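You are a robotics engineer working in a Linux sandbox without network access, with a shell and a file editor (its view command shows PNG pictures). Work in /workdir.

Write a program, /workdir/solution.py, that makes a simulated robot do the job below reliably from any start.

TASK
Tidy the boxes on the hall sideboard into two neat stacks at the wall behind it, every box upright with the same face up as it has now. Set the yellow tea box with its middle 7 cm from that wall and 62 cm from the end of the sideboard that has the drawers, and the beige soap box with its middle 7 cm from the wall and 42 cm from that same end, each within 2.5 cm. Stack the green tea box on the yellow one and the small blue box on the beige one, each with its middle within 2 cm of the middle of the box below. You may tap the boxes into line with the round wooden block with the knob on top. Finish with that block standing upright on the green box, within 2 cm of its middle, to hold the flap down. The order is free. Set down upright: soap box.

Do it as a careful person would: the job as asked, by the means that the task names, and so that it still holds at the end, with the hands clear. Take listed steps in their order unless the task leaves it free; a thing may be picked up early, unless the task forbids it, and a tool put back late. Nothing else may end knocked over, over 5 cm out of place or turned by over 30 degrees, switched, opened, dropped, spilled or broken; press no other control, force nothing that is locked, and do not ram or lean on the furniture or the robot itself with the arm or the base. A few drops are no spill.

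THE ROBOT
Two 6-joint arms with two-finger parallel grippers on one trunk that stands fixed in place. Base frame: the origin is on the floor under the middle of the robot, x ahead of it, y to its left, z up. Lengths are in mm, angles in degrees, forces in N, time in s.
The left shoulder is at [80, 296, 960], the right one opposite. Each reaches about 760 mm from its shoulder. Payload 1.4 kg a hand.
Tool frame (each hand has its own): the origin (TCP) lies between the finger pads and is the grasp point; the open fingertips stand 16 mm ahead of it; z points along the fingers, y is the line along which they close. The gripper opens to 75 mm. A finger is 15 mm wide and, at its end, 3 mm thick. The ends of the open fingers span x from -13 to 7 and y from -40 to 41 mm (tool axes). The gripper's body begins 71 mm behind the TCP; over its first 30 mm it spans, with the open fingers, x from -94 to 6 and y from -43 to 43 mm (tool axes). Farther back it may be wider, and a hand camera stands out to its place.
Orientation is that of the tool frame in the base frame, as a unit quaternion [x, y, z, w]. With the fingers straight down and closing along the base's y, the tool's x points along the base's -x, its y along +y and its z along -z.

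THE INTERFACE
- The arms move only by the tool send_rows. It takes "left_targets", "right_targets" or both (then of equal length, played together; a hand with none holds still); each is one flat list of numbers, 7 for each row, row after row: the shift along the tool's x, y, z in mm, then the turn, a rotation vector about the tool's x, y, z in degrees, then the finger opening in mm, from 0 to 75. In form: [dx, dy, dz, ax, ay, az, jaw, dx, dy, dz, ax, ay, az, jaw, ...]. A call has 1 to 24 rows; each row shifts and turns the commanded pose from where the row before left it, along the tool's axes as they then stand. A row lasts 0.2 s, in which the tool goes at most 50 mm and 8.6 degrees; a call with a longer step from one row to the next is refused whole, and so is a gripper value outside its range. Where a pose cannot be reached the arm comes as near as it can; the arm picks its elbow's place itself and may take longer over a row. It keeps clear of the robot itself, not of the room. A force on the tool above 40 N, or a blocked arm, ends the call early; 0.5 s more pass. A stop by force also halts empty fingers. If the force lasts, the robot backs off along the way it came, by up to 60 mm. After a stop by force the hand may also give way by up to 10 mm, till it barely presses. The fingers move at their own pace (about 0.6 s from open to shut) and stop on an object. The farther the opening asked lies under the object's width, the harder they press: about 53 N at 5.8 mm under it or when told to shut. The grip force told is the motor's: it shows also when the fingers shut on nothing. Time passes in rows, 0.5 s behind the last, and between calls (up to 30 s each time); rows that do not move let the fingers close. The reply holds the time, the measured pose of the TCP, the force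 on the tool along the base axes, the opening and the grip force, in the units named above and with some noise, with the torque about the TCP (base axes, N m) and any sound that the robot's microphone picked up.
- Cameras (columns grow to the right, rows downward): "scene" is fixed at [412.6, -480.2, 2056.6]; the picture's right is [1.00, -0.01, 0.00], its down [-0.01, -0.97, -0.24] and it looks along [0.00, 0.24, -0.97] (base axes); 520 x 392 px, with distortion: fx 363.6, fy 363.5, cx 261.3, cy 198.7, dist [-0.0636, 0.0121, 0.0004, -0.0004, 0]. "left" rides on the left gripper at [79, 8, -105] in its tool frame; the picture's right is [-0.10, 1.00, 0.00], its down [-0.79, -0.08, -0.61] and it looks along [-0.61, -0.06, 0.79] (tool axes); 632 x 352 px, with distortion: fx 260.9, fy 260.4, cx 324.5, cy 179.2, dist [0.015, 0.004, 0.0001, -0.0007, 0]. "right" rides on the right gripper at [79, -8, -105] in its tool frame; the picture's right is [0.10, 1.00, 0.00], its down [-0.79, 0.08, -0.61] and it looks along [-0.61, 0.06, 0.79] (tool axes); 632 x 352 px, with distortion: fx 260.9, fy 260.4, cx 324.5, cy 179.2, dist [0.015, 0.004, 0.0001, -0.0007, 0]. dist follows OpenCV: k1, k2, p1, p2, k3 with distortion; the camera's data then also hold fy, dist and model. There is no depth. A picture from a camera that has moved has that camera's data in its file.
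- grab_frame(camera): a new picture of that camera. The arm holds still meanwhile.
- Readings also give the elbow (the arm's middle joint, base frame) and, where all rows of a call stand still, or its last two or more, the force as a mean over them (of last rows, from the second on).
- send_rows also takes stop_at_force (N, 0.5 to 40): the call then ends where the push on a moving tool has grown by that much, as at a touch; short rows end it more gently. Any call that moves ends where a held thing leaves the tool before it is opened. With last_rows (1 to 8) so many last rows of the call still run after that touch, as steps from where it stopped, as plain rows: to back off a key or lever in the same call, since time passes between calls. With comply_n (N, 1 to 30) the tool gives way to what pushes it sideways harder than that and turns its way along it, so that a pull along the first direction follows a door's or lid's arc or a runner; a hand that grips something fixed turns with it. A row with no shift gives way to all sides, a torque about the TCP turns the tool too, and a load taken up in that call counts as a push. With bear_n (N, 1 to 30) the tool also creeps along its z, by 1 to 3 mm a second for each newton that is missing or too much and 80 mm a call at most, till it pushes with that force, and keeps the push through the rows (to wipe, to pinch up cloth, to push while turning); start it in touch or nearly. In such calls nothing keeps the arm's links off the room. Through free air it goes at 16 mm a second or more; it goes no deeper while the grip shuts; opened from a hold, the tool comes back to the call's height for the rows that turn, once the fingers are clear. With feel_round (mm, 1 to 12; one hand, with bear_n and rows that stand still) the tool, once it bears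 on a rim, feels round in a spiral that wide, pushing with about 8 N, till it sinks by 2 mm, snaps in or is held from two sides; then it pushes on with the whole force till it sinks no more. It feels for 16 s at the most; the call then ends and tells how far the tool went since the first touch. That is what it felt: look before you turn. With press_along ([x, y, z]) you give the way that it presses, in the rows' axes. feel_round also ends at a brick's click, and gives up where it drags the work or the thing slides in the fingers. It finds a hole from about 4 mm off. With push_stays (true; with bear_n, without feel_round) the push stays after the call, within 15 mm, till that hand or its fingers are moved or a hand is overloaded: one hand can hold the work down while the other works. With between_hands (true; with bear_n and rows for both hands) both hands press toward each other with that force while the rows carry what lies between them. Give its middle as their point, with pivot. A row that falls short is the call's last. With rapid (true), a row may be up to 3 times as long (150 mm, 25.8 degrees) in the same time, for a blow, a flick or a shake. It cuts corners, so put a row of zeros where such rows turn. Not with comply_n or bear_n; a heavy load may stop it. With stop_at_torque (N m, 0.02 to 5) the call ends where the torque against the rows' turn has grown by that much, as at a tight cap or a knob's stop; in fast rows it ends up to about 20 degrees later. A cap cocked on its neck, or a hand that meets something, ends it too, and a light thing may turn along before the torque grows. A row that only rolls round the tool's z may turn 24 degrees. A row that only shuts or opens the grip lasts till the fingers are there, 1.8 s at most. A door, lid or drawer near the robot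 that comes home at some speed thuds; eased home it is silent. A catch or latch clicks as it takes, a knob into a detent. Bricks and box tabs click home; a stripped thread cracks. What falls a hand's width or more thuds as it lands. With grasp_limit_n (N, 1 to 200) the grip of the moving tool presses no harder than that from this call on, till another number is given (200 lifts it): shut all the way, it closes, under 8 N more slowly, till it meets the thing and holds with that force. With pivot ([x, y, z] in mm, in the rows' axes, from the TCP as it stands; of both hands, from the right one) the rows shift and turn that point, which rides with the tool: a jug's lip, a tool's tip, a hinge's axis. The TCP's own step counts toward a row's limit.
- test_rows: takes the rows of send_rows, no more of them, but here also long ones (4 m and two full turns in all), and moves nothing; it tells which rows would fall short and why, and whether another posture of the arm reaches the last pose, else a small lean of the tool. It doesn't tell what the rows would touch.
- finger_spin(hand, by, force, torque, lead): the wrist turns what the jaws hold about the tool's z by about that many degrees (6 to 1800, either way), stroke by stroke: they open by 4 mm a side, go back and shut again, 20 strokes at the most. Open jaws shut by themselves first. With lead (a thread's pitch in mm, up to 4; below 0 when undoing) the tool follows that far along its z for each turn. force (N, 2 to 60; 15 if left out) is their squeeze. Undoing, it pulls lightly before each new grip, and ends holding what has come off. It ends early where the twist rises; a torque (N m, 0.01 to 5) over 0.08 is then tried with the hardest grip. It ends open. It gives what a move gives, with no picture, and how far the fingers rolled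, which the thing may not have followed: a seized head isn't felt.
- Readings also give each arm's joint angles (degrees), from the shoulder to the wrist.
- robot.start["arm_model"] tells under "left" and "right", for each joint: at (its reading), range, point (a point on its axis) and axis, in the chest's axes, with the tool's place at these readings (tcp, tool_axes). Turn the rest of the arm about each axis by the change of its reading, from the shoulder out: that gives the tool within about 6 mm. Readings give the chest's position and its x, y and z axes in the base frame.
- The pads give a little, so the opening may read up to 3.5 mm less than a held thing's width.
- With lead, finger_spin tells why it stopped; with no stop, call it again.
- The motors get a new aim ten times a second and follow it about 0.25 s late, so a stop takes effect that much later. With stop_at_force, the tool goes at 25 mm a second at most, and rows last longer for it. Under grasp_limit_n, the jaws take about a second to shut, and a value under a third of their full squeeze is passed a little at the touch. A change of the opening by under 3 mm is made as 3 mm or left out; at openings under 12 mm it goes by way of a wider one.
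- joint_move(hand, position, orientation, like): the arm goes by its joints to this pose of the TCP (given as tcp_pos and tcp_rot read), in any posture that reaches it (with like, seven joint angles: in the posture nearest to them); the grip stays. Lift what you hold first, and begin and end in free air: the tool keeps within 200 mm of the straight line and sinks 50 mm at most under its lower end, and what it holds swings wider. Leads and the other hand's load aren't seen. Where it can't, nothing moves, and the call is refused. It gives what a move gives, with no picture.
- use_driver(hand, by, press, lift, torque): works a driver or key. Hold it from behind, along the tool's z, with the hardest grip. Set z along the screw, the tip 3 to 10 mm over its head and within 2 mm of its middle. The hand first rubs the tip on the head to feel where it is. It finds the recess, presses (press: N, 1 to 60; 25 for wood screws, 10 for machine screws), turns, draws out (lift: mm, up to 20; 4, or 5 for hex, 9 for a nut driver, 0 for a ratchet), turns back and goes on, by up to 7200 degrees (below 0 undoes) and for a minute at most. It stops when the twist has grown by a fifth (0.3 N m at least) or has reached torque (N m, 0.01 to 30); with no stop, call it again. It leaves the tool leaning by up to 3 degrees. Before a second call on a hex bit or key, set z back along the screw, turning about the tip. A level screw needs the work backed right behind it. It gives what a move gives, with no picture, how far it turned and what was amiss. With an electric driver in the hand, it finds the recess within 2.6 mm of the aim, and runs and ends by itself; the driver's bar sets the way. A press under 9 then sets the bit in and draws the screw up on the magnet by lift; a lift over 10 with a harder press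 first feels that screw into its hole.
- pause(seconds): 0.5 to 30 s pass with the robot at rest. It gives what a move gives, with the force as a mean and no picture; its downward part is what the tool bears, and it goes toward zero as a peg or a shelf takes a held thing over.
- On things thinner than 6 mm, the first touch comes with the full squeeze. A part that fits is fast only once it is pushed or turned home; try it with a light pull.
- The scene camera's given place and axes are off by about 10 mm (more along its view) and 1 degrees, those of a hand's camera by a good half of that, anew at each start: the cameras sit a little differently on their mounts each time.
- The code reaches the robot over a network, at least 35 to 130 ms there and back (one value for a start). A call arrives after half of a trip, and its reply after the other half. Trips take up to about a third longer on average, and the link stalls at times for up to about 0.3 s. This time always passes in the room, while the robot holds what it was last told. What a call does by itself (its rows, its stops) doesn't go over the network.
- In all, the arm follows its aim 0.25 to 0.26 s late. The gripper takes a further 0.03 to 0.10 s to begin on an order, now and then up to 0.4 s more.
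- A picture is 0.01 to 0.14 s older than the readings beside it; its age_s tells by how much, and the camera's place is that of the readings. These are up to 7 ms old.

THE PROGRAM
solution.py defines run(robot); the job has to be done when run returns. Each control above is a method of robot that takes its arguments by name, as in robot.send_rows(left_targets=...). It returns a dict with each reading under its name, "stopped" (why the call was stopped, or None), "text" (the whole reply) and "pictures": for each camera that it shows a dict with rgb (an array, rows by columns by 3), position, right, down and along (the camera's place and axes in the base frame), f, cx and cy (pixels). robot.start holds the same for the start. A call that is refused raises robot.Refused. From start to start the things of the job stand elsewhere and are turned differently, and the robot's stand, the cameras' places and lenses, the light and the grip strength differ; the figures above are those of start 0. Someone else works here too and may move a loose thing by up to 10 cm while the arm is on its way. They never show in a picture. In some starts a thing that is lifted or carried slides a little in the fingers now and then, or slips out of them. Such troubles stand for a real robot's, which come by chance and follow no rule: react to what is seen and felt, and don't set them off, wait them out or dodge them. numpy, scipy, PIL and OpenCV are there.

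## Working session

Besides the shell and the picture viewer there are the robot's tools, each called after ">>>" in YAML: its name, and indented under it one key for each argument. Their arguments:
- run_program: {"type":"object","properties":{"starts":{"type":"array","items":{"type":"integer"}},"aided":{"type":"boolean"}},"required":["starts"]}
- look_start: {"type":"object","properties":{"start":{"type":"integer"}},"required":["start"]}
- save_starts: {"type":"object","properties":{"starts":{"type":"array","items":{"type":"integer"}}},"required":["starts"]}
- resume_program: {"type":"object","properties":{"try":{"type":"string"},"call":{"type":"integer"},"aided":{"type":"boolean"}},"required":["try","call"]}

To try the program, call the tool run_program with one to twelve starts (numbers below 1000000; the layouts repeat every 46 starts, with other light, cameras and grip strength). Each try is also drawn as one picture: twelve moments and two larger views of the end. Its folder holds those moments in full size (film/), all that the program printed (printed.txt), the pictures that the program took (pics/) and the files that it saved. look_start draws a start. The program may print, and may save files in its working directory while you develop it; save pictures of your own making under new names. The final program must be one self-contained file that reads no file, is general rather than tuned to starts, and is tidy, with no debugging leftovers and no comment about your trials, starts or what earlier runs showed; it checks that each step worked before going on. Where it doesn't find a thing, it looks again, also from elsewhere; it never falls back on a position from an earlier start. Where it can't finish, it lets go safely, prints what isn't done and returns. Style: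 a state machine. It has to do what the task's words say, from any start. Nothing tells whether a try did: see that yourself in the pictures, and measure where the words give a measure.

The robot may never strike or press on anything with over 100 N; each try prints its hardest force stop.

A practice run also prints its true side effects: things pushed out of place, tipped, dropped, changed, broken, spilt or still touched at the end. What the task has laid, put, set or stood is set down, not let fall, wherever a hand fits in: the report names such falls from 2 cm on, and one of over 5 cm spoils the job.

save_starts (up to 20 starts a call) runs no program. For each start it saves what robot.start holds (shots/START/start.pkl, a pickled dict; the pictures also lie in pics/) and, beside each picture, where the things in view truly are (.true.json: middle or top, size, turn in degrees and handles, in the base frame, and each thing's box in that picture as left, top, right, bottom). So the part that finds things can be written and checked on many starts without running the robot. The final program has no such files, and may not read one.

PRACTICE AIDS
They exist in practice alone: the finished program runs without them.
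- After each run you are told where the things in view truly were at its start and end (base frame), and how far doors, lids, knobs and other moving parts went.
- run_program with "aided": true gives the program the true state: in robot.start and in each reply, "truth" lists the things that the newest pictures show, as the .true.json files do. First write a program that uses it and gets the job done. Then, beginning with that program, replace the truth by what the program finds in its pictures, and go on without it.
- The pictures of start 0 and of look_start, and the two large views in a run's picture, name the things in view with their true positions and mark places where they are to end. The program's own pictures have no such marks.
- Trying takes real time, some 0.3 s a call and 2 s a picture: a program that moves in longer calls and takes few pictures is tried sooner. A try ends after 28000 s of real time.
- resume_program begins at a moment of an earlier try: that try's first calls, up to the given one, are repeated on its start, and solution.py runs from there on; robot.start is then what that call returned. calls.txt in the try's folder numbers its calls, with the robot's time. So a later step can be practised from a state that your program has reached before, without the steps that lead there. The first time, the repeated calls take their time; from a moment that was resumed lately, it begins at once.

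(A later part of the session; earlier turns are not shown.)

```bash
cd /workdir; grep -v "chk" runs/009_start6/out.txt | cut -c1-190 | head -130
```

```text
[  1   1.7]    go l 5 [298.6 243.  995.5] err [-1.3 -0.  -4.5] F [-0.6, 0.5, -2.2] w 74.9 0.0
[  2   4.3]    go l 10 [ 274.8  299.5 1076.5] err [-0.2 -0.5  1.5] F [1.6, -0.6, 3.1] w 74.9 0.1
[  3   5.9]    go r 5 [ 298.3 -247.2  996.6] err [-0.6 -0.9 -3.4] F [-0.8, -1.0, -2.2] w 74.9 0.0
[  4   8.6]    go r 10 [ 274.6 -299.5 1075.4] err [-0.4  0.5  0.4] F [0.1, 1.2, 1.9] w 74.9 0.0
[  4   8.6] UNFOLD -> SURVEY 
[  5   8.6] SURVEY -> CALIBRATE soap e[0.5 1.4 0. ] y1 tilt 0/0 | blue e[-0.2  1.1  0. ] y-1 tilt 0/0 | yell e[0.6 0.6 0. ] y-0 tilt 0/0 | gree e[0.8 2.5 0. ] y-1 tilt 0/0 | bloc e[0.4 0.3 0
[  6   8.6]    fingers False [0. 0. 0. 0. 0. 0.]
[  6   8.6]    loc l sc0.87 n358 soap0.84 blue0.93 yell0.87 gree0.91 bloc0.71 [ 0.   0.   0.3  2.  -2.4  0.9 -7.4  7.7 -3.5  0.9  0.3 -0.3  0.6  0.5 -0.1  0.4  0.  -0.4]
[  7  12.1]    go l 6 [ 364.7  196.9 1065.2] err [-0.5  0.5  0.3] F [-1.4, 2.5, -2.4] w 74.9 0.1
[  8  12.1]    loc l sc0.84 n368 soap0.87 blue0.84 gree0.90 bloc0.66 [-0.6 -0.5  0.3  2.8 -3.4  0.6 -1.6  8.8 -5.5  0.6 -0.1 -2.2  0.4 -0.1 -0.9  0.  -0.1 -0.2]
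[  9  15.0]    go l 9 [ 436.9  255.1 1063. ] err [ 0.6 -0.4 -2.2] F [2.9, 0.0, 1.9] w 74.9 0.0
[ 10  15.0]    loc l sc0.87 n402 soap0.93 blue0.95 yell0.83 gree0.93 bloc0.57 [-0.8 -0.2  0.1  2.7 -3.2  0.4  0.6  7.9 -5.4  2.1  0.5 -3.5  1.5  0.7 -1.4  0.2  0.  -0.3]
[ 11  17.5]    go l 7 [ 264.5  301.5 1065.8] err [ 2.5 -0.2  2.5] F [1.1, -1.5, 2.5] w 74.9 0.1
[ 12  17.5]    fingers False [0. 0. 0. 0. 0. 0.]
[ 12  17.5]    loc r sc0.83 n356 soap0.85 yell0.76 gree0.92 bloc0.55 [  1.   -1.   -0.4  -2.3   1.4  -2.  -26.5   4.7  -3.6   2.    0.2  -2.6   1.4   0.3  -1.    0.2  -0.3  -0.9]
[ 13  20.1]    go r 8 [ 334.4  -86.6 1064.9] err [-0.  -0.4 -0.1] F [-3.8, -4.1, -4.4] w 74.9 0.3
[ 14  20.1]    loc r sc0.85 n429 soap0.90 yell0.89 gree0.93 bloc0.55 [  0.5  -0.1  -0.2  -3.    0.3  -2.2 -21.8   3.5  -5.2   3.3   0.8  -8.6   2.3   1.3  -3.3   0.9  -0.6  -1.1]
[ 15  22.9]    go r 9 [ 407.8 -143.8 1061.7] err [ 2.1  1.2 -3.3] F [2.7, 1.5, 2.2] w 74.9 0.1
[ 16  22.9]    loc r sc0.86 n452 soap0.87 blue0.85 yell0.94 gree0.88 bloc0.61 [  0.5  -0.1  -0.6  -2.5   0.7  -2.5 -21.2   7.9  -5.6   3.4  -0.5  -7.3   2.4  -0.8  -2.9   0.6  -0.4  -1.1]
[ 17  25.7]    go r 8 [ 258.4 -292.2 1084.8] err [3.9 2.3 2.4] F [2.0, 2.3, 4.3] w 74.9 0.1
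[ 17  25.7] CALIBRATE -> SURVEY 
[ 18  25.7] SURVEY -> CHOOSE soap e[0.5 1.6 0. ] y1 tilt 0/0 | blue e[-0.1  1.6  0. ] y-1 tilt 0/0 | yell e[0.7 0.5 0. ] y0 tilt 0/0 | gree e[0.8 2.1 0. ] y-0 tilt 0/0 | bloc e[0.7 0.3 0. ] 
[ 18  25.7] CHOOSE -> APPROACH blue:l p66 b0 h62 s12 [458.8 273.  890. ]>[398.9 294.4 890. ] z18 c8
[ 19  31.8]    go l 16 [443.1 345.5 983.2] err [-1.2 -0.3  1.6] F [-6.4, -2.7, -1.5] w 58.1 0.0
[ 20  31.8]    loc l sc0.81 n284 soap0.77 blue0.85 gree0.86 bloc0.42 e[-1.1  2.5  0. ] y0 tilt 0/0
[ 21  33.4]    go l 3 [447.9 339.3 978.9] err [0.3 2.7 3.7] F [-1.0, 0.8, 1.1] w 58.1 0.0
[ 22  33.4]    loc l sc0.77 n302 soap0.69 blue0.81 gree0.76 bloc0.36 e[-1.2  2.8  0. ] y0 tilt 0/0
[ 22  33.4] APPROACH -> GRASP 
[ 23  34.9]    go l 2 [447.  336.5 972.8] err [ 1.   2.6 -0.5] F [4.5, 1.6, 0.8] w 58.1 0.1
[ 24  35.9]    go l 2 [443.9 336.  972.2] err [ 0.4  2.7 -5.7] F [2.6, 0.9, 0.1] w 58.1 0.1
[ 25  37.9]    go l 7 [455.5 272.5 958.3] err [-1.6  1.1  0.6] F [-1.9, 0.6, 0.4] w 58.1 0.0
[ 26  37.9]    loc l sc0.82 n340 soap0.62 blue0.85 bloc0.33 e[-2.2  3.9  0. ] y0 tilt 0/0
[ 27  39.3]    go l 2 [458.5 274.5 954.3] err [-1.6 -0.6  3.9] F [-0.1, -0.1, 1.7] w 58.1 0.1
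[ 28  42.5]    go l 2 [458.  275.2 950.5] err [-2.1  0.1 -0. ] F [-2.1, -0.8, -0.6] w 25.1 13.1
[ 28  42.5] GRASP -> LIFT 
[ 29  43.9]    go l 4 [456.1 275.8 965.8] err [-2.   0.6 -2.8] F [-0.9, -1.0, -3.0] w 25.1 13.7
[ 30  43.9]    held sc0.90 n123 [ 0.2 -0.7 -3.5 -1.1 -0.  -0.1]
[ 30  43.9]    loc l sc0.88 n140 soap0.83 e[-1.2  5.   0.5] y1 tilt 1/0
[ 30  43.9] LIFT -> CARRY 
[ 32  51.5]    go l 30 [400.6 294.8 965.7] err [ 0.3  1.1 -3.4] F [2.2, -1.1, 0.4] w 25.1 12.8
[ 33  51.5]    held sc0.86 n127 [-0.7 -0.1  0.9 -0.1 -0.5 -0.4]
[ 33  51.5]    loc l sc0.78 n230 soap0.86 bloc0.56 e[ 0.8  1.7 -0.3] y1 tilt 1/1
[ 33  51.5] CARRY -> SET_DOWN 
[ 34  53.3]    go l 4 [398.3 294.3 950.8] err [-1.   1.3 -1.6] F [3.2, 1.0, 0.4] w 25.1 13.5
[ 34  53.3] SET_DOWN -> RELEASE 
[ 35  54.5]    go l 2 [398.4 294.1 950.9] err [-0.9  1.2 -1.4] F [3.6, 0.8, 0.8] w 58.1 0.0
[ 36  56.9]    go l 9 [ 363.5  286.1 1029.5] err [ 0.2  0.6 -5.1] F [-0.6, 0.8, -2.2] w 58.1 0.0
[ 37  56.9]    loc l sc0.85 n390 soap0.88 blue0.90 gree0.87 bloc0.59 e[0.2 2.4 0. ] y0 tilt 0/0
[ 37  56.9] RELEASE -> WITHDRAW 
[ 38  59.1]    go l 5 [ 261.   303.3 1065.3] err [-2.2 -0.5  0.8] F [1.7, -2.7, 4.0] w 58.1 0.1
[ 38  59.1] WITHDRAW -> SURVEY 
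[ 39  59.1] SURVEY -> CHOOSE soap e[0.6 1.4 0. ] y1 tilt 0/0 | blue e[-0.8  3.   0. ] y-0 tilt 0/0 | yell e[0.6 0.5 0. ] y0 tilt 0/0 | gree e[1.  2.3 0. ] y-1 tilt 0/0 | bloc e[0.5 0.4 0. ] 
[ 39  59.1] CHOOSE -> APPROACH soap:l p36 b10 h48 s-0 [521.5 186.8 890. ]>[658.9 144.4 890. ] z18 c9
[ 40  64.5]    go l 18 [519.  213.2 989.6] err [-1.8  2.1  3.9] F [-5.8, -0.8, -2.4] w 74.9 0.1
[ 41  64.5]    loc l sc0.79 n381 soap0.84 yell0.26 gree0.81 bloc0.45 e[-0.2  1.3  0. ] y-0 tilt 0/0
[ 42  66.1]    go l 3 [525.  209.7 973. ] err [0.8 3.5 3.9] F [-8.4, -0.8, -1.3] w 74.9 0.1
[ 43  66.1]    loc l sc0.82 n407 soap0.92 yell0.74 gree0.84 bloc0.38 e[-0.   3.8  0. ] y-0 tilt 0/0
[ 43  66.1] APPROACH -> GRASP 
[ 44  67.5]    go l 2 [526.  209.4 973.2] err [3.7 2.5 3.7] F [-0.2, -1.5, -0.6] w 74.9 0.0
[ 45  68.5]    go l 2 [524.1 209.7 969.4] err [ 6.6  2.1 -1.4] F [-11.0, -2.8, -4.1] w 74.9 0.1
[ 46  69.6]    go l 2 [523.2 209.4 968.8] err [ 8.7  1.3 -7. ] F [-3.7, -0.7, -3.4] w 74.9 0.1
[ 47  71.0]    go l 4 [513.5 200.3 940.5] err [ 0.1  2.5 -5. ] F [7.3, 1.3, 2.0] w 74.9 0.0
[ 48  71.0]    loc l sc0.87 n273 soap0.87 gree0.81 bloc0.38 e[0.5 4.2 0. ] y1 tilt 0/0
[ 49  72.8]    go l 4 [522.3 199.4 937.9] err [-0.7  2.1 -4.9] F [9.0, 2.0, 1.3] w 74.9 0.1
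[ 50  75.2]    go l 2 [522.4 199.3 936.7] err [-0.5  2.  -6.1] F [6.7, 0.5, 1.1] w 41.8 27.2
[ 50  75.2] GRASP -> LIFT 
[ 51  76.6]    go l 4 [518.9 201.7 947.7] err [-3.5  2.6 -7.1] F [-1.6, -0.7, -3.6] w 41.8 26.6
[ 52  76.6]    held sc0.82 n104 [ 0.4 -0.4 -1.7 -0.2  1.5  1.2]
[ 52  76.6]    loc l sc0.91 n163 gree0.84 e[-0.3  4.7  1.1] y-0 tilt 1/1
[ 52  76.6] LIFT -> CARRY 
[ 54  85.3]    go l 35 [641.3 147.9 942.9] err [ -7.7   4.1 -11.7] F [-12.8, 7.0, -4.1] w 41.8 26.9
[ 55  85.3]    held sc0.80 n104 [ 0.1 -0.1 -0.3 -0.2  0.9 -0.2]
[ 55  85.3]    loc l sc0.75 n109 bloc0.54 e[0.8 1.5 5. ] y0 tilt 1/4
[ 55  85.3] CARRY -> SET_DOWN 
[ 56  86.9]    go l 3 [648.1 144.7 941.4] err [ -9.1   4.2 -18.1] F [-10.2, 4.8, -4.6] w 41.8 26.6
[ 57  88.1]    go l 3 [649.9 144.1 940.8] err [ -8.4   4.3 -26.3] F [-3.5, 1.3, -3.5] w 41.8 27.0
[ 58  89.1]    go l 2 [650.2 144.1 941.4] err [ -7.3   4.5 -33.7] F [9.3, -3.6, -1.9] w 41.8 26.3
[ 59  90.3]    go l 3 [651.5 142.9 939.7] err [ -5.9   3.7 -27.9] F [8.1, -3.2, -1.7] w 41.8 26.7
[ 60  91.5]    go l 3 [651.6 142.7 938.9] err [ -4.5   2.8 -22.5] F [13.3, -4.5, 0.2] w 41.8 26.7
[ 61  92.7]    go l 3 [650.5 143.2 938.2] err [ -4.2   2.3 -17.8] F [-1.5, 1.5, -2.1] w 41.8 26.5
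[ 61  92.7] SET_DOWN -> RELEASE 
[ 62  94.3]    go l 2 [650.4 143.  938.5] err [ -4.3   2.1 -17.5] F [-0.4, 0.4, -3.0] w 74.9 0.2
[ 63  96.3]    go l 7 [601.4 142.7 990.5] err [ 3.5  1.6 -5.8] F [6.4, -2.7, 1.7] w 74.9 0.1
[ 64  96.3]    loc l sc0.64 n328 soap0.94 bloc0.30 e[2.6 2.2 0. ] y-0 tilt 0/0
[ 64  96.3] RELEASE -> WITHDRAW 
[ 65  99.9]    go l 13 [ 267.2  302.5 1066.1] err [ 2.5 -2.   4. ] F [1.1, -1.3, 2.4] w 74.9 0.1
[ 65  99.9] WITHDRAW -> SURVEY 
[ 66  99.9] SURVEY -> CHOOSE soap e[0.8 1.5 0. ] y0 tilt 0/0 | blue e[-0.8  3.   0. ] y0 tilt 0/0 | yell e[0.6 0.5 0. ] y-0 tilt 0/0 | gree e[0.8 2.9 0. ] y-1 tilt 0/0 | bloc e[0.5 0.3 0. ] 
[ 66  99.9] CHOOSE -> APPROACH blue:l p27 b0 h62 s0 [396.1 295.3 890. ]>[659.7 142.8 950. ] z18 c3
[ 67 103.2]    go l 5 [325.1 297.6 990.9] err [0.3 1.3 2.6] F [0.7, 0.6, 1.8] w 57.0 0.1
[ 68 103.2]    loc l sc0.83 n292 soap0.58 blue0.94 gree0.88 bloc0.78 e[1.8 2.9 0. ] y1 tilt 0/0
[ 69 104.8]    go l 3 [338.  296.2 979.6] err [-0.2  1.7  0.4] F [-0.4, 1.9, -1.6] w 57.0 0.0
[ 70 104.8]    loc l sc0.91 n305 soap0.80 blue0.95 gree0.86 bloc0.84 e[1.5 2.9 0. ] y1 tilt 0/0
[ 70 104.8] APPROACH -> GRASP 
[ 71 107.2]    go l 7 [395.  294.2 946.6] err [-3.5  0.3 -4.1] F [-2.5, -0.8, -0.3] w 57.0 0.1
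[ 72 107.2]    loc l sc0.93 n318 soap0.91 blue0.96 bloc0.87 e[0.4 3.2 0. ] y1 tilt 0/0
[ 73 108.6]    go l 2 [399.  296.7 952. ] err [-2.8  0.6 -2.9] F [0.6, -2.1, -0.7] w 57.0 0.0
[ 74 111.6]    go l 2 [401.2 296.4 954.5] err [-0.6  0.2 -0.4] F [-1.2, -0.3, -0.6] w 25.1 14.1
[ 74 111.6] GRASP -> LIFT 
[ 75 113.0]    go l 4 [399.4 297.2 964.4] err [-1.6  0.9 -8.3] F [0.4, -1.2, -2.6] w 25.1 14.4
[ 76 113.0]    held sc0.90 n91 [ 1.3 -0.3  2.7  0.6  2.   0.4]
[ 76 113.0]    loc l sc0.86 n215 soap0.88 bloc0.77 e[2.1 2.8 0.9] y-1 tilt 1/1
[ 76 113.0] LIFT -> CARRY 
[ 77 118.2]    go l 21 [ 567.8  144.1 1030.9] err [-3.8  1.9 -1.9] F [-4.6, 2.3, -3.0] w 25.1 14.1
[ 78 118.2]    held sc0.89 n91 [ 0.3  0.   0.2 -0.   0.1  0.1]
[ 78 118.2]    loc l sc0.52 n135 bloc0.32 e[1.  2.6 1.1] y-0 tilt 0/3
[ 79 120.7]    go l 7 [ 663.3  141.5 1032.5] err [-2.9 -0.4  0.6] F [-14.0, 4.4, -5.6] w 25.1 14.0
[ 80 120.7]    held sc0.90 n91 [-0.2  0.1  0.1  0.   0.1  0.2]
[ 80 120.7]    loc l sc0.60 n15  e[4.6 2.6 0.9] y-1 tilt 1/2
[ 80 120.7] CARRY -> SET_DOWN 
[ 81 122.0]    go l 2 [ 664.7  142.7 1028.4] err [-1.9 -1.   2.9] F [-5.8, 0.7, -1.6] w 25.1 13.8
[ 82 123.4]    go l 4 [ 667.3  141.5 1016.1] err [ 2.5 -2.1  6.1] F [3.3, -1.0, 4.7] w 25.1 14.0
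[ 82 123.4] SET_DOWN -> RELEASE 
[ 83 124.6]    go l 2 [ 665.9  142.  1014.8] err [ 1.2 -1.6  4.7] F [1.7, -1.5, 1.7] w 58.1 0.0
[ 84 126.8]    go l 8 [ 596.4  144.7 1040.3] err [ 3.3  1.  -6.4] F [9.4, -3.9, 3.1] w 58.1 0.1
[ 85 126.8]    loc l sc0.82 n191 soap0.85 blue0.96 bloc0.52 e[3.1 1.6 0. ] y-0 tilt 0/0
[ 85 126.8] RELEASE -> WITHDRAW 
[ 86 130.1]    go l 12 [ 269.8  306.3 1064.4] err [2.9 1.  0.9] F [0.7, -1.2, 2.3] w 58.1 0.0
[ 86 130.1] WITHDRAW -> SURVEY 
[ 87 130.1] SURVEY -> CHOOSE soap e[2.4 2.1 0. ] y-0 tilt 0/0 | blue e[2.1 1.1 0. ] y0 tilt 0/0 | yell e[0.6 0.6 0. ] y-0 tilt 0/0 | gree e[0.9 2.3 0. ] y-1 tilt 0/0 | bloc e[0.5 0.3 0. ] y0
[ 87 130.1] CHOOSE -> APPROACH gree:r p42 b0 h48 s0 [443.8 -62.4 890. ]>[400.9  54.4 890. ] z18 c6
[ 88 136.5]    go r 9 [374.5 -65.6 994.7] err [-2.6 -3.9 -3.5] F [-2.2, -3.5, 0.4] w 74.9 0.1
[ 89 136.5]    loc r sc0.80 n458 soap0.51 yell0.77 gree0.98 bloc0.54 e[0.9 0.7 0. ] y-0 tilt 0/0
[ 90 138.2]    go r 3 [385.7 -62.4 992.4] err [-3.2 -2.3 -1.4] F [-3.0, -1.4, 0.0] w 74.9 0.1
[ 91 138.2]    loc r sc0.80 n463 soap0.40 yell0.78 gree0.97 bloc0.54 e[1.6 0.3 0. ] y-0 tilt 0/0
[ 91 138.2] APPROACH -> GRASP 
[ 92 139.6]    go r 2 [390.8 -62.2 992.3] err [ 0.4 -0.4  0.6] F [2.0, 3.1, 2.3] w 74.9 0.0
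[ 93 140.6]    go r 2 [388.6 -63.3 988.5] err [ 2.3  0.6 -1.1] F [2.8, 2.4, 1.3] w 74.9 0.0
[ 94 142.8]    go r 8 [438.8 -67.  939.7] err [-3.4 -2.6  0.1] F [-4.1, -1.8, 0.5] w 74.9 0.0
[ 95 142.8]    loc r sc0.80 n350 yell0.74 gree0.96 bloc0.60 e[1.  0.8 0. ] y0 tilt 0/0
```

View /workdir/runs/009_start6/film.png

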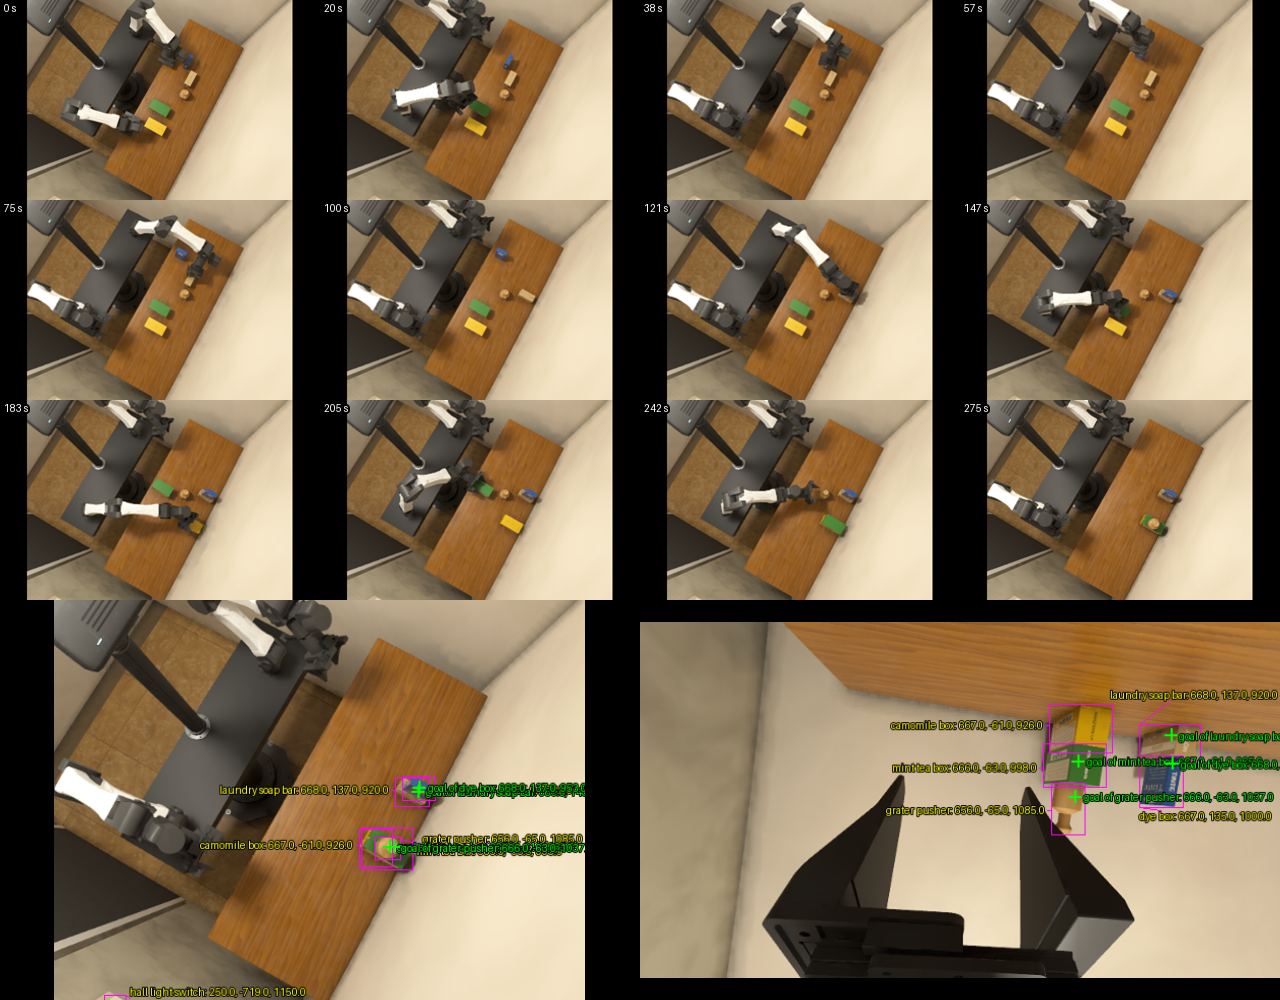

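```bash
cd /workdir && wc -l src/* && cat src/00_head* src/10_geometry* src/20_world* src/30_kinematics*
```

```text
   16 src/00_head.py
  122 src/10_geometry.py
  127 src/20_world.py
  108 src/30_kinematics.py
  329 src/40_planner.py
  216 src/50_vision.py
  109 src/60_scene.py
  175 src/70_arm.py
  235 src/80_machine.py
 1437 total
"""Tidy the boxes on the hall sideboard into two stacks at the wall.

A state machine picks and places one thing at a time. The things are found by
fitting their outlines to the pictures; the same fits calibrate the arms. A
planner chooses hand, grip and route, and first sets a thing aside where it is
in the way or has to be turned. Lengths are in mm, angles in degrees.
"""
import itertools
from dataclasses import dataclass, field
from enum import Enum, auto

import cv2
import numpy as np
from scipy.spatial import ConvexHull
from scipy.spatial.transform import Rotation


# ------------------------------------------------------------------ geometry

X, Y, Z = np.eye(3)
inv = np.linalg.inv
norm = np.linalg.norm


def spin(axis, angle):
    """Poses turned by the given angles about axis 0, 1 or 2."""
    angle = np.radians(angle)
    i, j = (axis + 1) % 3, (axis + 2) % 3
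    pose = np.tile(np.eye(4), np.shape(angle) + (1, 1))
    pose[..., i, i] = pose[..., j, j] = np.cos(angle)
    pose[..., j, i] = np.sin(angle)
    pose[..., i, j] = -pose[..., j, i]
    return pose


def shift(offset):
    """Poses shifted by the given offsets."""
    pose = np.tile(np.eye(4), np.shape(offset)[:-1] + (1, 1))
    pose[..., :3, 3] = offset
    return pose


def standing(place, yaw=0.0):
    return shift(place) @ spin(2, yaw)


def pointing(place, yaw, pitch):
    """Tool pose whose fingers point `pitch` below the level and close level."""
    return standing(place, yaw) @ spin(1, 90.0 + np.asarray(pitch))


def place_of(pose):
    return pose[..., :3, 3]


def yaw_of(pose):
    return np.degrees(np.arctan2(-pose[..., 0, 1], pose[..., 1, 1]))


def tilt_of(pose):
    return np.degrees(np.arccos(np.clip(pose[2, 2], -1, 1)))


def wrap(angle, period=360.0):
    return (angle + period / 2) % period - period / 2


def apply(pose, points):
    return points @ np.swapaxes(pose[..., :3, :3], -1, -2) + pose[..., None, :3, 3]


def nudge(pose, twist):
    """The pose shifted by twist[:3] and turned about its origin by twist[3:]."""
    moved = shift(twist[:3]) @ pose
    moved[:3, :3] = Rotation.from_rotvec(twist[3:], degrees=True).as_matrix() @ pose[:3, :3]
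    return moved


def twist_between(start, end):
    """The twist that nudges one pose into the other."""
    turn = Rotation.from_matrix(end[:3, :3] @ start[:3, :3].T).as_rotvec(degrees=True)
    return np.r_[place_of(end) - place_of(start), turn]


def line(start, end, step=10.0):
    """Poses along the straight way between two poses."""
    twist = twist_between(start, end)
    count = int(max(norm(twist[:3]), 4 * norm(twist[3:])) / step) + 2
    return np.array([nudge(start, twist * t) for t in np.linspace(0, 1, count)])


def block_distance(points, half, rounding=0.0):
    """Signed distance from a centred block whose upright edges may be rounded."""
    x, y, z = (abs(points[..., i]) - half[i] for i in range(3))
    x, y = x + rounding, y + rounding
    flat = np.hypot(np.maximum(x, 0), np.maximum(y, 0)) + np.minimum(np.maximum(x, y), 0) - rounding
    return np.hypot(np.maximum(flat, 0), np.maximum(z, 0)) + np.minimum(np.maximum(flat, z), 0)


def corners(low, high):
    return np.array(list(itertools.product(*zip(low, high))), float)


def lathe(profile):
    angles = np.radians(np.arange(0, 360, 15))
    return [(r * np.cos(a), r * np.sin(a), z) for r, z in profile for a in angles]


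class Solid:
    """The convex hull of some points."""

    def __init__(self, points):
        points = np.asarray(points, float)
        hull = ConvexHull(points)
        faces = hull.equations
        edges = [(np.delete(hull.simplices[i], k), i, j)
                 for i, around in enumerate(hull.neighbors) for k, j in enumerate(around)
                 if i < j and faces[i, :3] @ faces[j, :3] < 0.9999]
        self.planes = np.unique(faces.round(6), axis=0)
        self.ends = points[[edge[0] for edge in edges]]
        self.sides = faces[[edge[1:] for edge in edges]]
        self.sharp = (self.sides[:, 0, :3] * self.sides[:, 1, :3]).sum(1) < 0.5

    def visible_edges(self, eye):
        facing = self.sides[..., :3] @ eye + self.sides[..., 3]
        rim = (facing[:, 0] > 0) != (facing[:, 1] > 0)
        crease = self.sharp & (facing.min(1) > 0.08 * norm(eye - self.ends.mean(1), axis=1))
        return self.ends[rim | crease]

    def hides(self, eye, points, grow):
        """Which lines of sight from the eye to the points pass through the solid."""
        a = self.planes[:, :3] @ eye + self.planes[:, 3] - grow
        b = points @ self.planes[:, :3].T + self.planes[:, 3] - grow
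        cut = a / np.where(abs(a - b) < 1e-9, 1e-9, a - b)
        enter = np.where(a > b, cut, 0).max(1)
        leave = np.where(a > b, 1, np.where(a > 0, -1, np.where(b > 0, cut, 1))).min(1)
        return enter < leave - 1e-6


# ------------------------------------------------------ the things and the room

TOP = 890.0                         # height of the sideboard's top
DEPTH, LENGTH = 420.0, 1120.0       # its size, from the wall and from the drawer end
FROM_WALL = 70.0                    # where the middle of a stack belongs
PLACE_TOLERANCE, STACK_TOLERANCE = 25.0, 20.0


@dataclass(eq=False)
class Thing:
    """A loose thing. Its pose is the middle of its foot, with x along its length."""
    name: str
    size: tuple
    colour: tuple                   # of its top against the wood: log R/G, log B/G, log light
    opening: float                  # of the fingers round it
    squeeze: float
    backs: tuple                    # grip points: how far short of its middle ...
    heights: tuple                  # ... and how high
    from_end: float = None          # its goal: so far from the drawer end ...
    support: "Thing" = None         # ... or on this thing
    pose: np.ndarray = None
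    cornered = True
    spins = (0.0, 180.0)
    skews = (0.0, -12.0, 12.0, -24.0, 24.0)

    def __post_init__(self):
        self.half = np.array(self.size) / 2
        self.corners = corners(self.half * (-1, -1, 0), self.half * (1, 1, 2))
        self.solids = [Solid(self.corners)]
        self.waist = self.size[1]
        self.face_height = self.size[2]

    def shape_distance(self, points):
        return block_distance(points - self.half * Z, self.half)

    def distance(self, points):
        return self.shape_distance((points - place_of(self.pose)) @ self.pose[:3, :3])

    def skin(self):
        """Points round its sides."""
        along = np.linspace(-1, 1, int(self.size[0] / 20) + 2)
        rim = [(a, b) for a in along for b in (-1, 1)] + [(-1, 0), (1, 0)]
        return np.array([(a, b, c) for a, b in rim for c in (0, 1)]) * self.half

    def face(self):
        """Points on the face that is seen from above."""
        x, y = np.meshgrid(*(np.arange(4 - half, half - 3, 4) for half in self.half[:2]))
        points = np.c_[x.ravel(), y.ravel(), np.full(x.size, self.face_height)]
        return points[self.shape_distance(points - 15 * Z) < -3]

    def middle(self):
        return place_of(self.pose) + self.pose[:3, 2] * self.half[2]

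    def height(self):
        return apply(self.pose, self.corners)[:, 2].max()


class Block(Thing):
    """The round wooden block, which is held by its knob."""
    cornered = False
    spins = tuple(np.arange(0.0, 360.0, 15.0))
    skews = (0.0,)

    def __post_init__(self):
        super().__post_init__()
        self.solids = [Solid(lathe(profile)) for profile in (
            [(28, 0), (29, 3), (29, 50), (12.5, 59)],
            [(12.5, 59), (12.5, 82)],
            [(12, 82), (17.5, 91), (17, 96), (10, 102)])]
        self.waist = 34.0
        self.face_height = 55.0

    def shape_distance(self, points):
        return np.minimum(block_distance(points - 27 * Z, (29, 29, 27), 29),
                          block_distance(points - 78 * Z, (17.5, 17.5, 24), 17.5))

    def skin(self):
        return np.array(lathe([(29, 0), (29, 50)]))[::2]


def things_of_the_job():
    """The things, in the order in which they are best put in place."""
    soap = Thing("beige soap box", (92, 42, 60), (-0.24, 0.37, 0.65), 75, 30,
                 (0, 10, 20, 28), (42, 48, 53), from_end=420)
    blue = Thing("small blue box", (66, 26, 100), (-0.68, 1.09, 0.05), 58, 15,
                 (0, 10, 18), (62, 75, 86), support=soap)
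    yellow = Thing("yellow tea box", (120, 62, 72), (-0.24, -0.5, 0.44), 75, 15,
                   (0, 14, 28, 40), (48, 56, 63), from_end=620)
    green = Thing("green tea box", (120, 62, 72), (-0.88, 0.04, 0.13), 75, 15,
                  (0, 14, 28, 40), (48, 56, 63), support=yellow)
    block = Block("wooden block", (58, 58, 102), (-0.17, 0.29, 0.59), 68, 25,
                  (0,), (86,), support=green)
    return [soap, blue, yellow, green, block]


class Room:
    """The sideboard, the walls round it and the robot's own stand."""

    def __init__(self, wall, end):
        self.wall, self.end = wall, end

    def distance(self, points):
        x, y = points[..., 0], points[..., 1]
        walls = np.minimum(self.wall - x, np.minimum(self.end - y, y - self.end + LENGTH + 100))
        top = block_distance(points - (self.wall, self.end, 0), (DEPTH, LENGTH, TOP))
        return np.minimum.reduce([walls, top, block_distance(points, (185, 420, 925))])

    def goal(self, thing):
        """Where the middle of the thing's foot belongs."""
        below = thing.support
        if below is None:
            return np.array([self.wall - FROM_WALL, self.end - thing.from_end, TOP])
        foot = place_of(below.pose) if self.in_place(below) else self.goal(below)
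        return foot + below.size[2] * Z

    def miss(self, thing):
        return norm((thing.middle() - self.goal(thing))[:2])

    def in_place(self, thing, spare=4.0):
        """Whether the thing stands upright at its goal, with some tolerance to spare."""
        if thing.pose is None or thing.support and not self.in_place(thing.support, spare):
            return False
        tolerance = STACK_TOLERANCE if thing.support else PLACE_TOLERANCE
        return (self.miss(thing) < tolerance - spare and tilt_of(thing.pose) < 10
                and abs(thing.pose[2, 3] - self.goal(thing)[2]) < 10)


# -------------------------------------------------------------------- the arms

UPPER_ARM, FOREARM, WRIST = 264.0, np.hypot(245.0, 60.0), 74.0
ELBOW_CRANK = np.degrees(np.arctan2(60.0, 245.0))
FLANGE_TO_TCP = np.array([44.0, 0.0, 166.2])
JOINT_LOW = np.array([-148.0, -88.0, 2.0, -88.0, 12.0, -118.0])
JOINT_HIGH = np.array([173.0, 118.0, 175.0, 88.0, 168.0, 118.0])
# Sections of a finger in tool axes: z, x of its back, thickness.
FINGER = ((16, -13, 3), (4, -19, 5), (-10, -30, 8), (-25, -45, 15), (-45, -73, 24), (-62, -94, 28))


def hand_balls(opening):
    """Balls (x, y, z, radius) that fill the hand, with the clearance that each part needs."""
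    balls = [(x, side * (opening + thick) / 2, min(z, 14.5), thick / 2)
             for z, back, thick in FINGER for side in (-1, 1)
             for x in np.linspace(back + thick / 2, 7 - thick / 2, 3)]
    balls += [(x, y, -78, 16) for x in (-82, -44, -6) for y in (-38, -13, 13, 38)]
    balls += [(-44, 0, z, 42) for z in (-120, -160, -200)]
    balls += [(30, 0, -112, 18), (55, 0, -112, 18), (83, -8, -110, 23), (83, 8, -110, 23)]
    return np.array(balls, float)


class Kinematics:
    """An arm's geometry and what is known about its errors.

    The errors are six joint offsets, a shift of the shoulder, a shift of the hand
    and a twist of its camera. Joint angles are always those that the motors read.
    """
    PRIOR = np.array([1.5, 1.5, 1.5, 4.5, 2.5, 1.5, 20, 20, 15, 6, 4, 8, 5, 5, 5, 1, 1, 1])

    def __init__(self, name, mount):
        self.name = name
        self.side = -1 if name == "left" else 1
        self.shoulder = np.array([60.0, -300.0 * self.side, 960.0])
        self.mount = mount
        self.errors = np.zeros(len(self.PRIOR))
        self.covariance = np.diag(self.PRIOR ** 2)
        self.home = self.inverse(pointing((275, -300 * self.side, 1075), 0, 40))[0]

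    def chain(self, joints):
        """Poses of the elbow, the wrist and the tool of the ideal arm."""
        a, b, c, d, e, f = np.moveaxis(joints, -1, 0)
        elbow = (standing(self.shoulder, self.side * a) @ shift(20 * X)
                 @ spin(1, b) @ shift(UPPER_ARM * Z))
        wrist = elbow @ spin(1, c) @ shift((-60, 0, 245))
        tool = (wrist @ spin(1, d) @ shift(WRIST * Z) @ spin(0, self.side * (e - 90))
                @ spin(2, self.side * f) @ shift(FLANGE_TO_TCP))
        return elbow, wrist, tool

    def inverse(self, tool):
        """Joint angles of the ideal arm, and by how much it could still stretch."""
        axes = tool[..., :3, :3]
        x, y, z = np.moveaxis(place_of(tool) - axes @ FLANGE_TO_TCP - self.shoulder, -1, 0)
        swing = np.arctan2(y, x)
        cos, sin = np.cos(swing)[..., None], np.sin(swing)[..., None]
        outward = cos * axes[..., 0, :] + sin * axes[..., 1, :]
        across = cos * axes[..., 1, :] - sin * axes[..., 0, :]
        dip = np.arctan2(outward[..., 2], axes[..., 2, 2]) % (2 * np.pi)
        out, up = np.hypot(x, y) - 20 - WRIST * np.sin(dip), z - WRIST * np.cos(dip)
        span = np.hypot(out, up)
        bend = np.arccos(np.clip((span ** 2 - UPPER_ARM ** 2 - FOREARM ** 2)
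                                 / (2 * UPPER_ARM * FOREARM), -1, 1))
        lean = np.arctan2(out, up) - np.arctan2(FOREARM * np.sin(bend),
                                                UPPER_ARM + FOREARM * np.cos(bend))
        joints = np.degrees(np.stack([
            self.side * swing, lean, bend, dip - lean - bend,
            -self.side * np.arcsin(np.clip(across[..., 2], -1, 1)),
            self.side * np.arctan2(across[..., 0], across[..., 1])], -1))
        return joints + (0, 0, ELBOW_CRANK, -ELBOW_CRANK, 90, 0), UPPER_ARM + FOREARM - span

    def tool_at(self, joints, errors=None):
        errors = self.errors if errors is None else errors
        return shift(errors[6:9]) @ self.chain(joints + errors[:6])[2] @ shift(errors[9:12])

    def camera_at(self, joints, errors=None):
        errors = self.errors if errors is None else errors
        return self.tool_at(joints, errors) @ nudge(self.mount, errors[12:])

    def solve(self, tool):
        """Joint angles that truly bring the tool to a pose, and the stretch left."""
        joints, slack = self.inverse(shift(-self.errors[6:9]) @ tool @ shift(-self.errors[9:12]))
        return joints - self.errors[:6], slack

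    def joints_for(self, tool):
        return self.solve(tool)[0]

    def strain(self, tool):
        """A cost that grows toward the limits of the arm and is infinite beyond them."""
        joints, slack = self.solve(tool)
        play = np.minimum(joints - JOINT_LOW, JOINT_HIGH - joints).min(-1)
        cost = 4 * np.exp(-np.maximum(slack, 0) / 14) + 3 * np.exp(-np.maximum(play, 0) / 6)
        return np.where((slack > 6) & (play > 3), cost, np.inf)

    def balls(self, tool, opening):
        """Centres and radii of balls that fill the hand and the forearm."""
        hand = hand_balls(opening)
        elbow, wrist, _ = self.chain(self.joints_for(tool) + self.errors[:6])
        share = np.linspace(0, 1, 5)[:, None]
        forearm = (place_of(elbow)[..., None, :] * share
                   + place_of(wrist)[..., None, :] * (1 - share) + self.errors[6:9])
        return (np.concatenate([apply(tool, hand[:, :3]), forearm], -2),
                np.r_[hand[:, 3], np.full(5, 50.0)])

    def distance(self, points):
        """Distance from this arm while it waits at home."""
        return block_distance(points - (130, -300 * self.side, 1180), (170, 90, 200))
```

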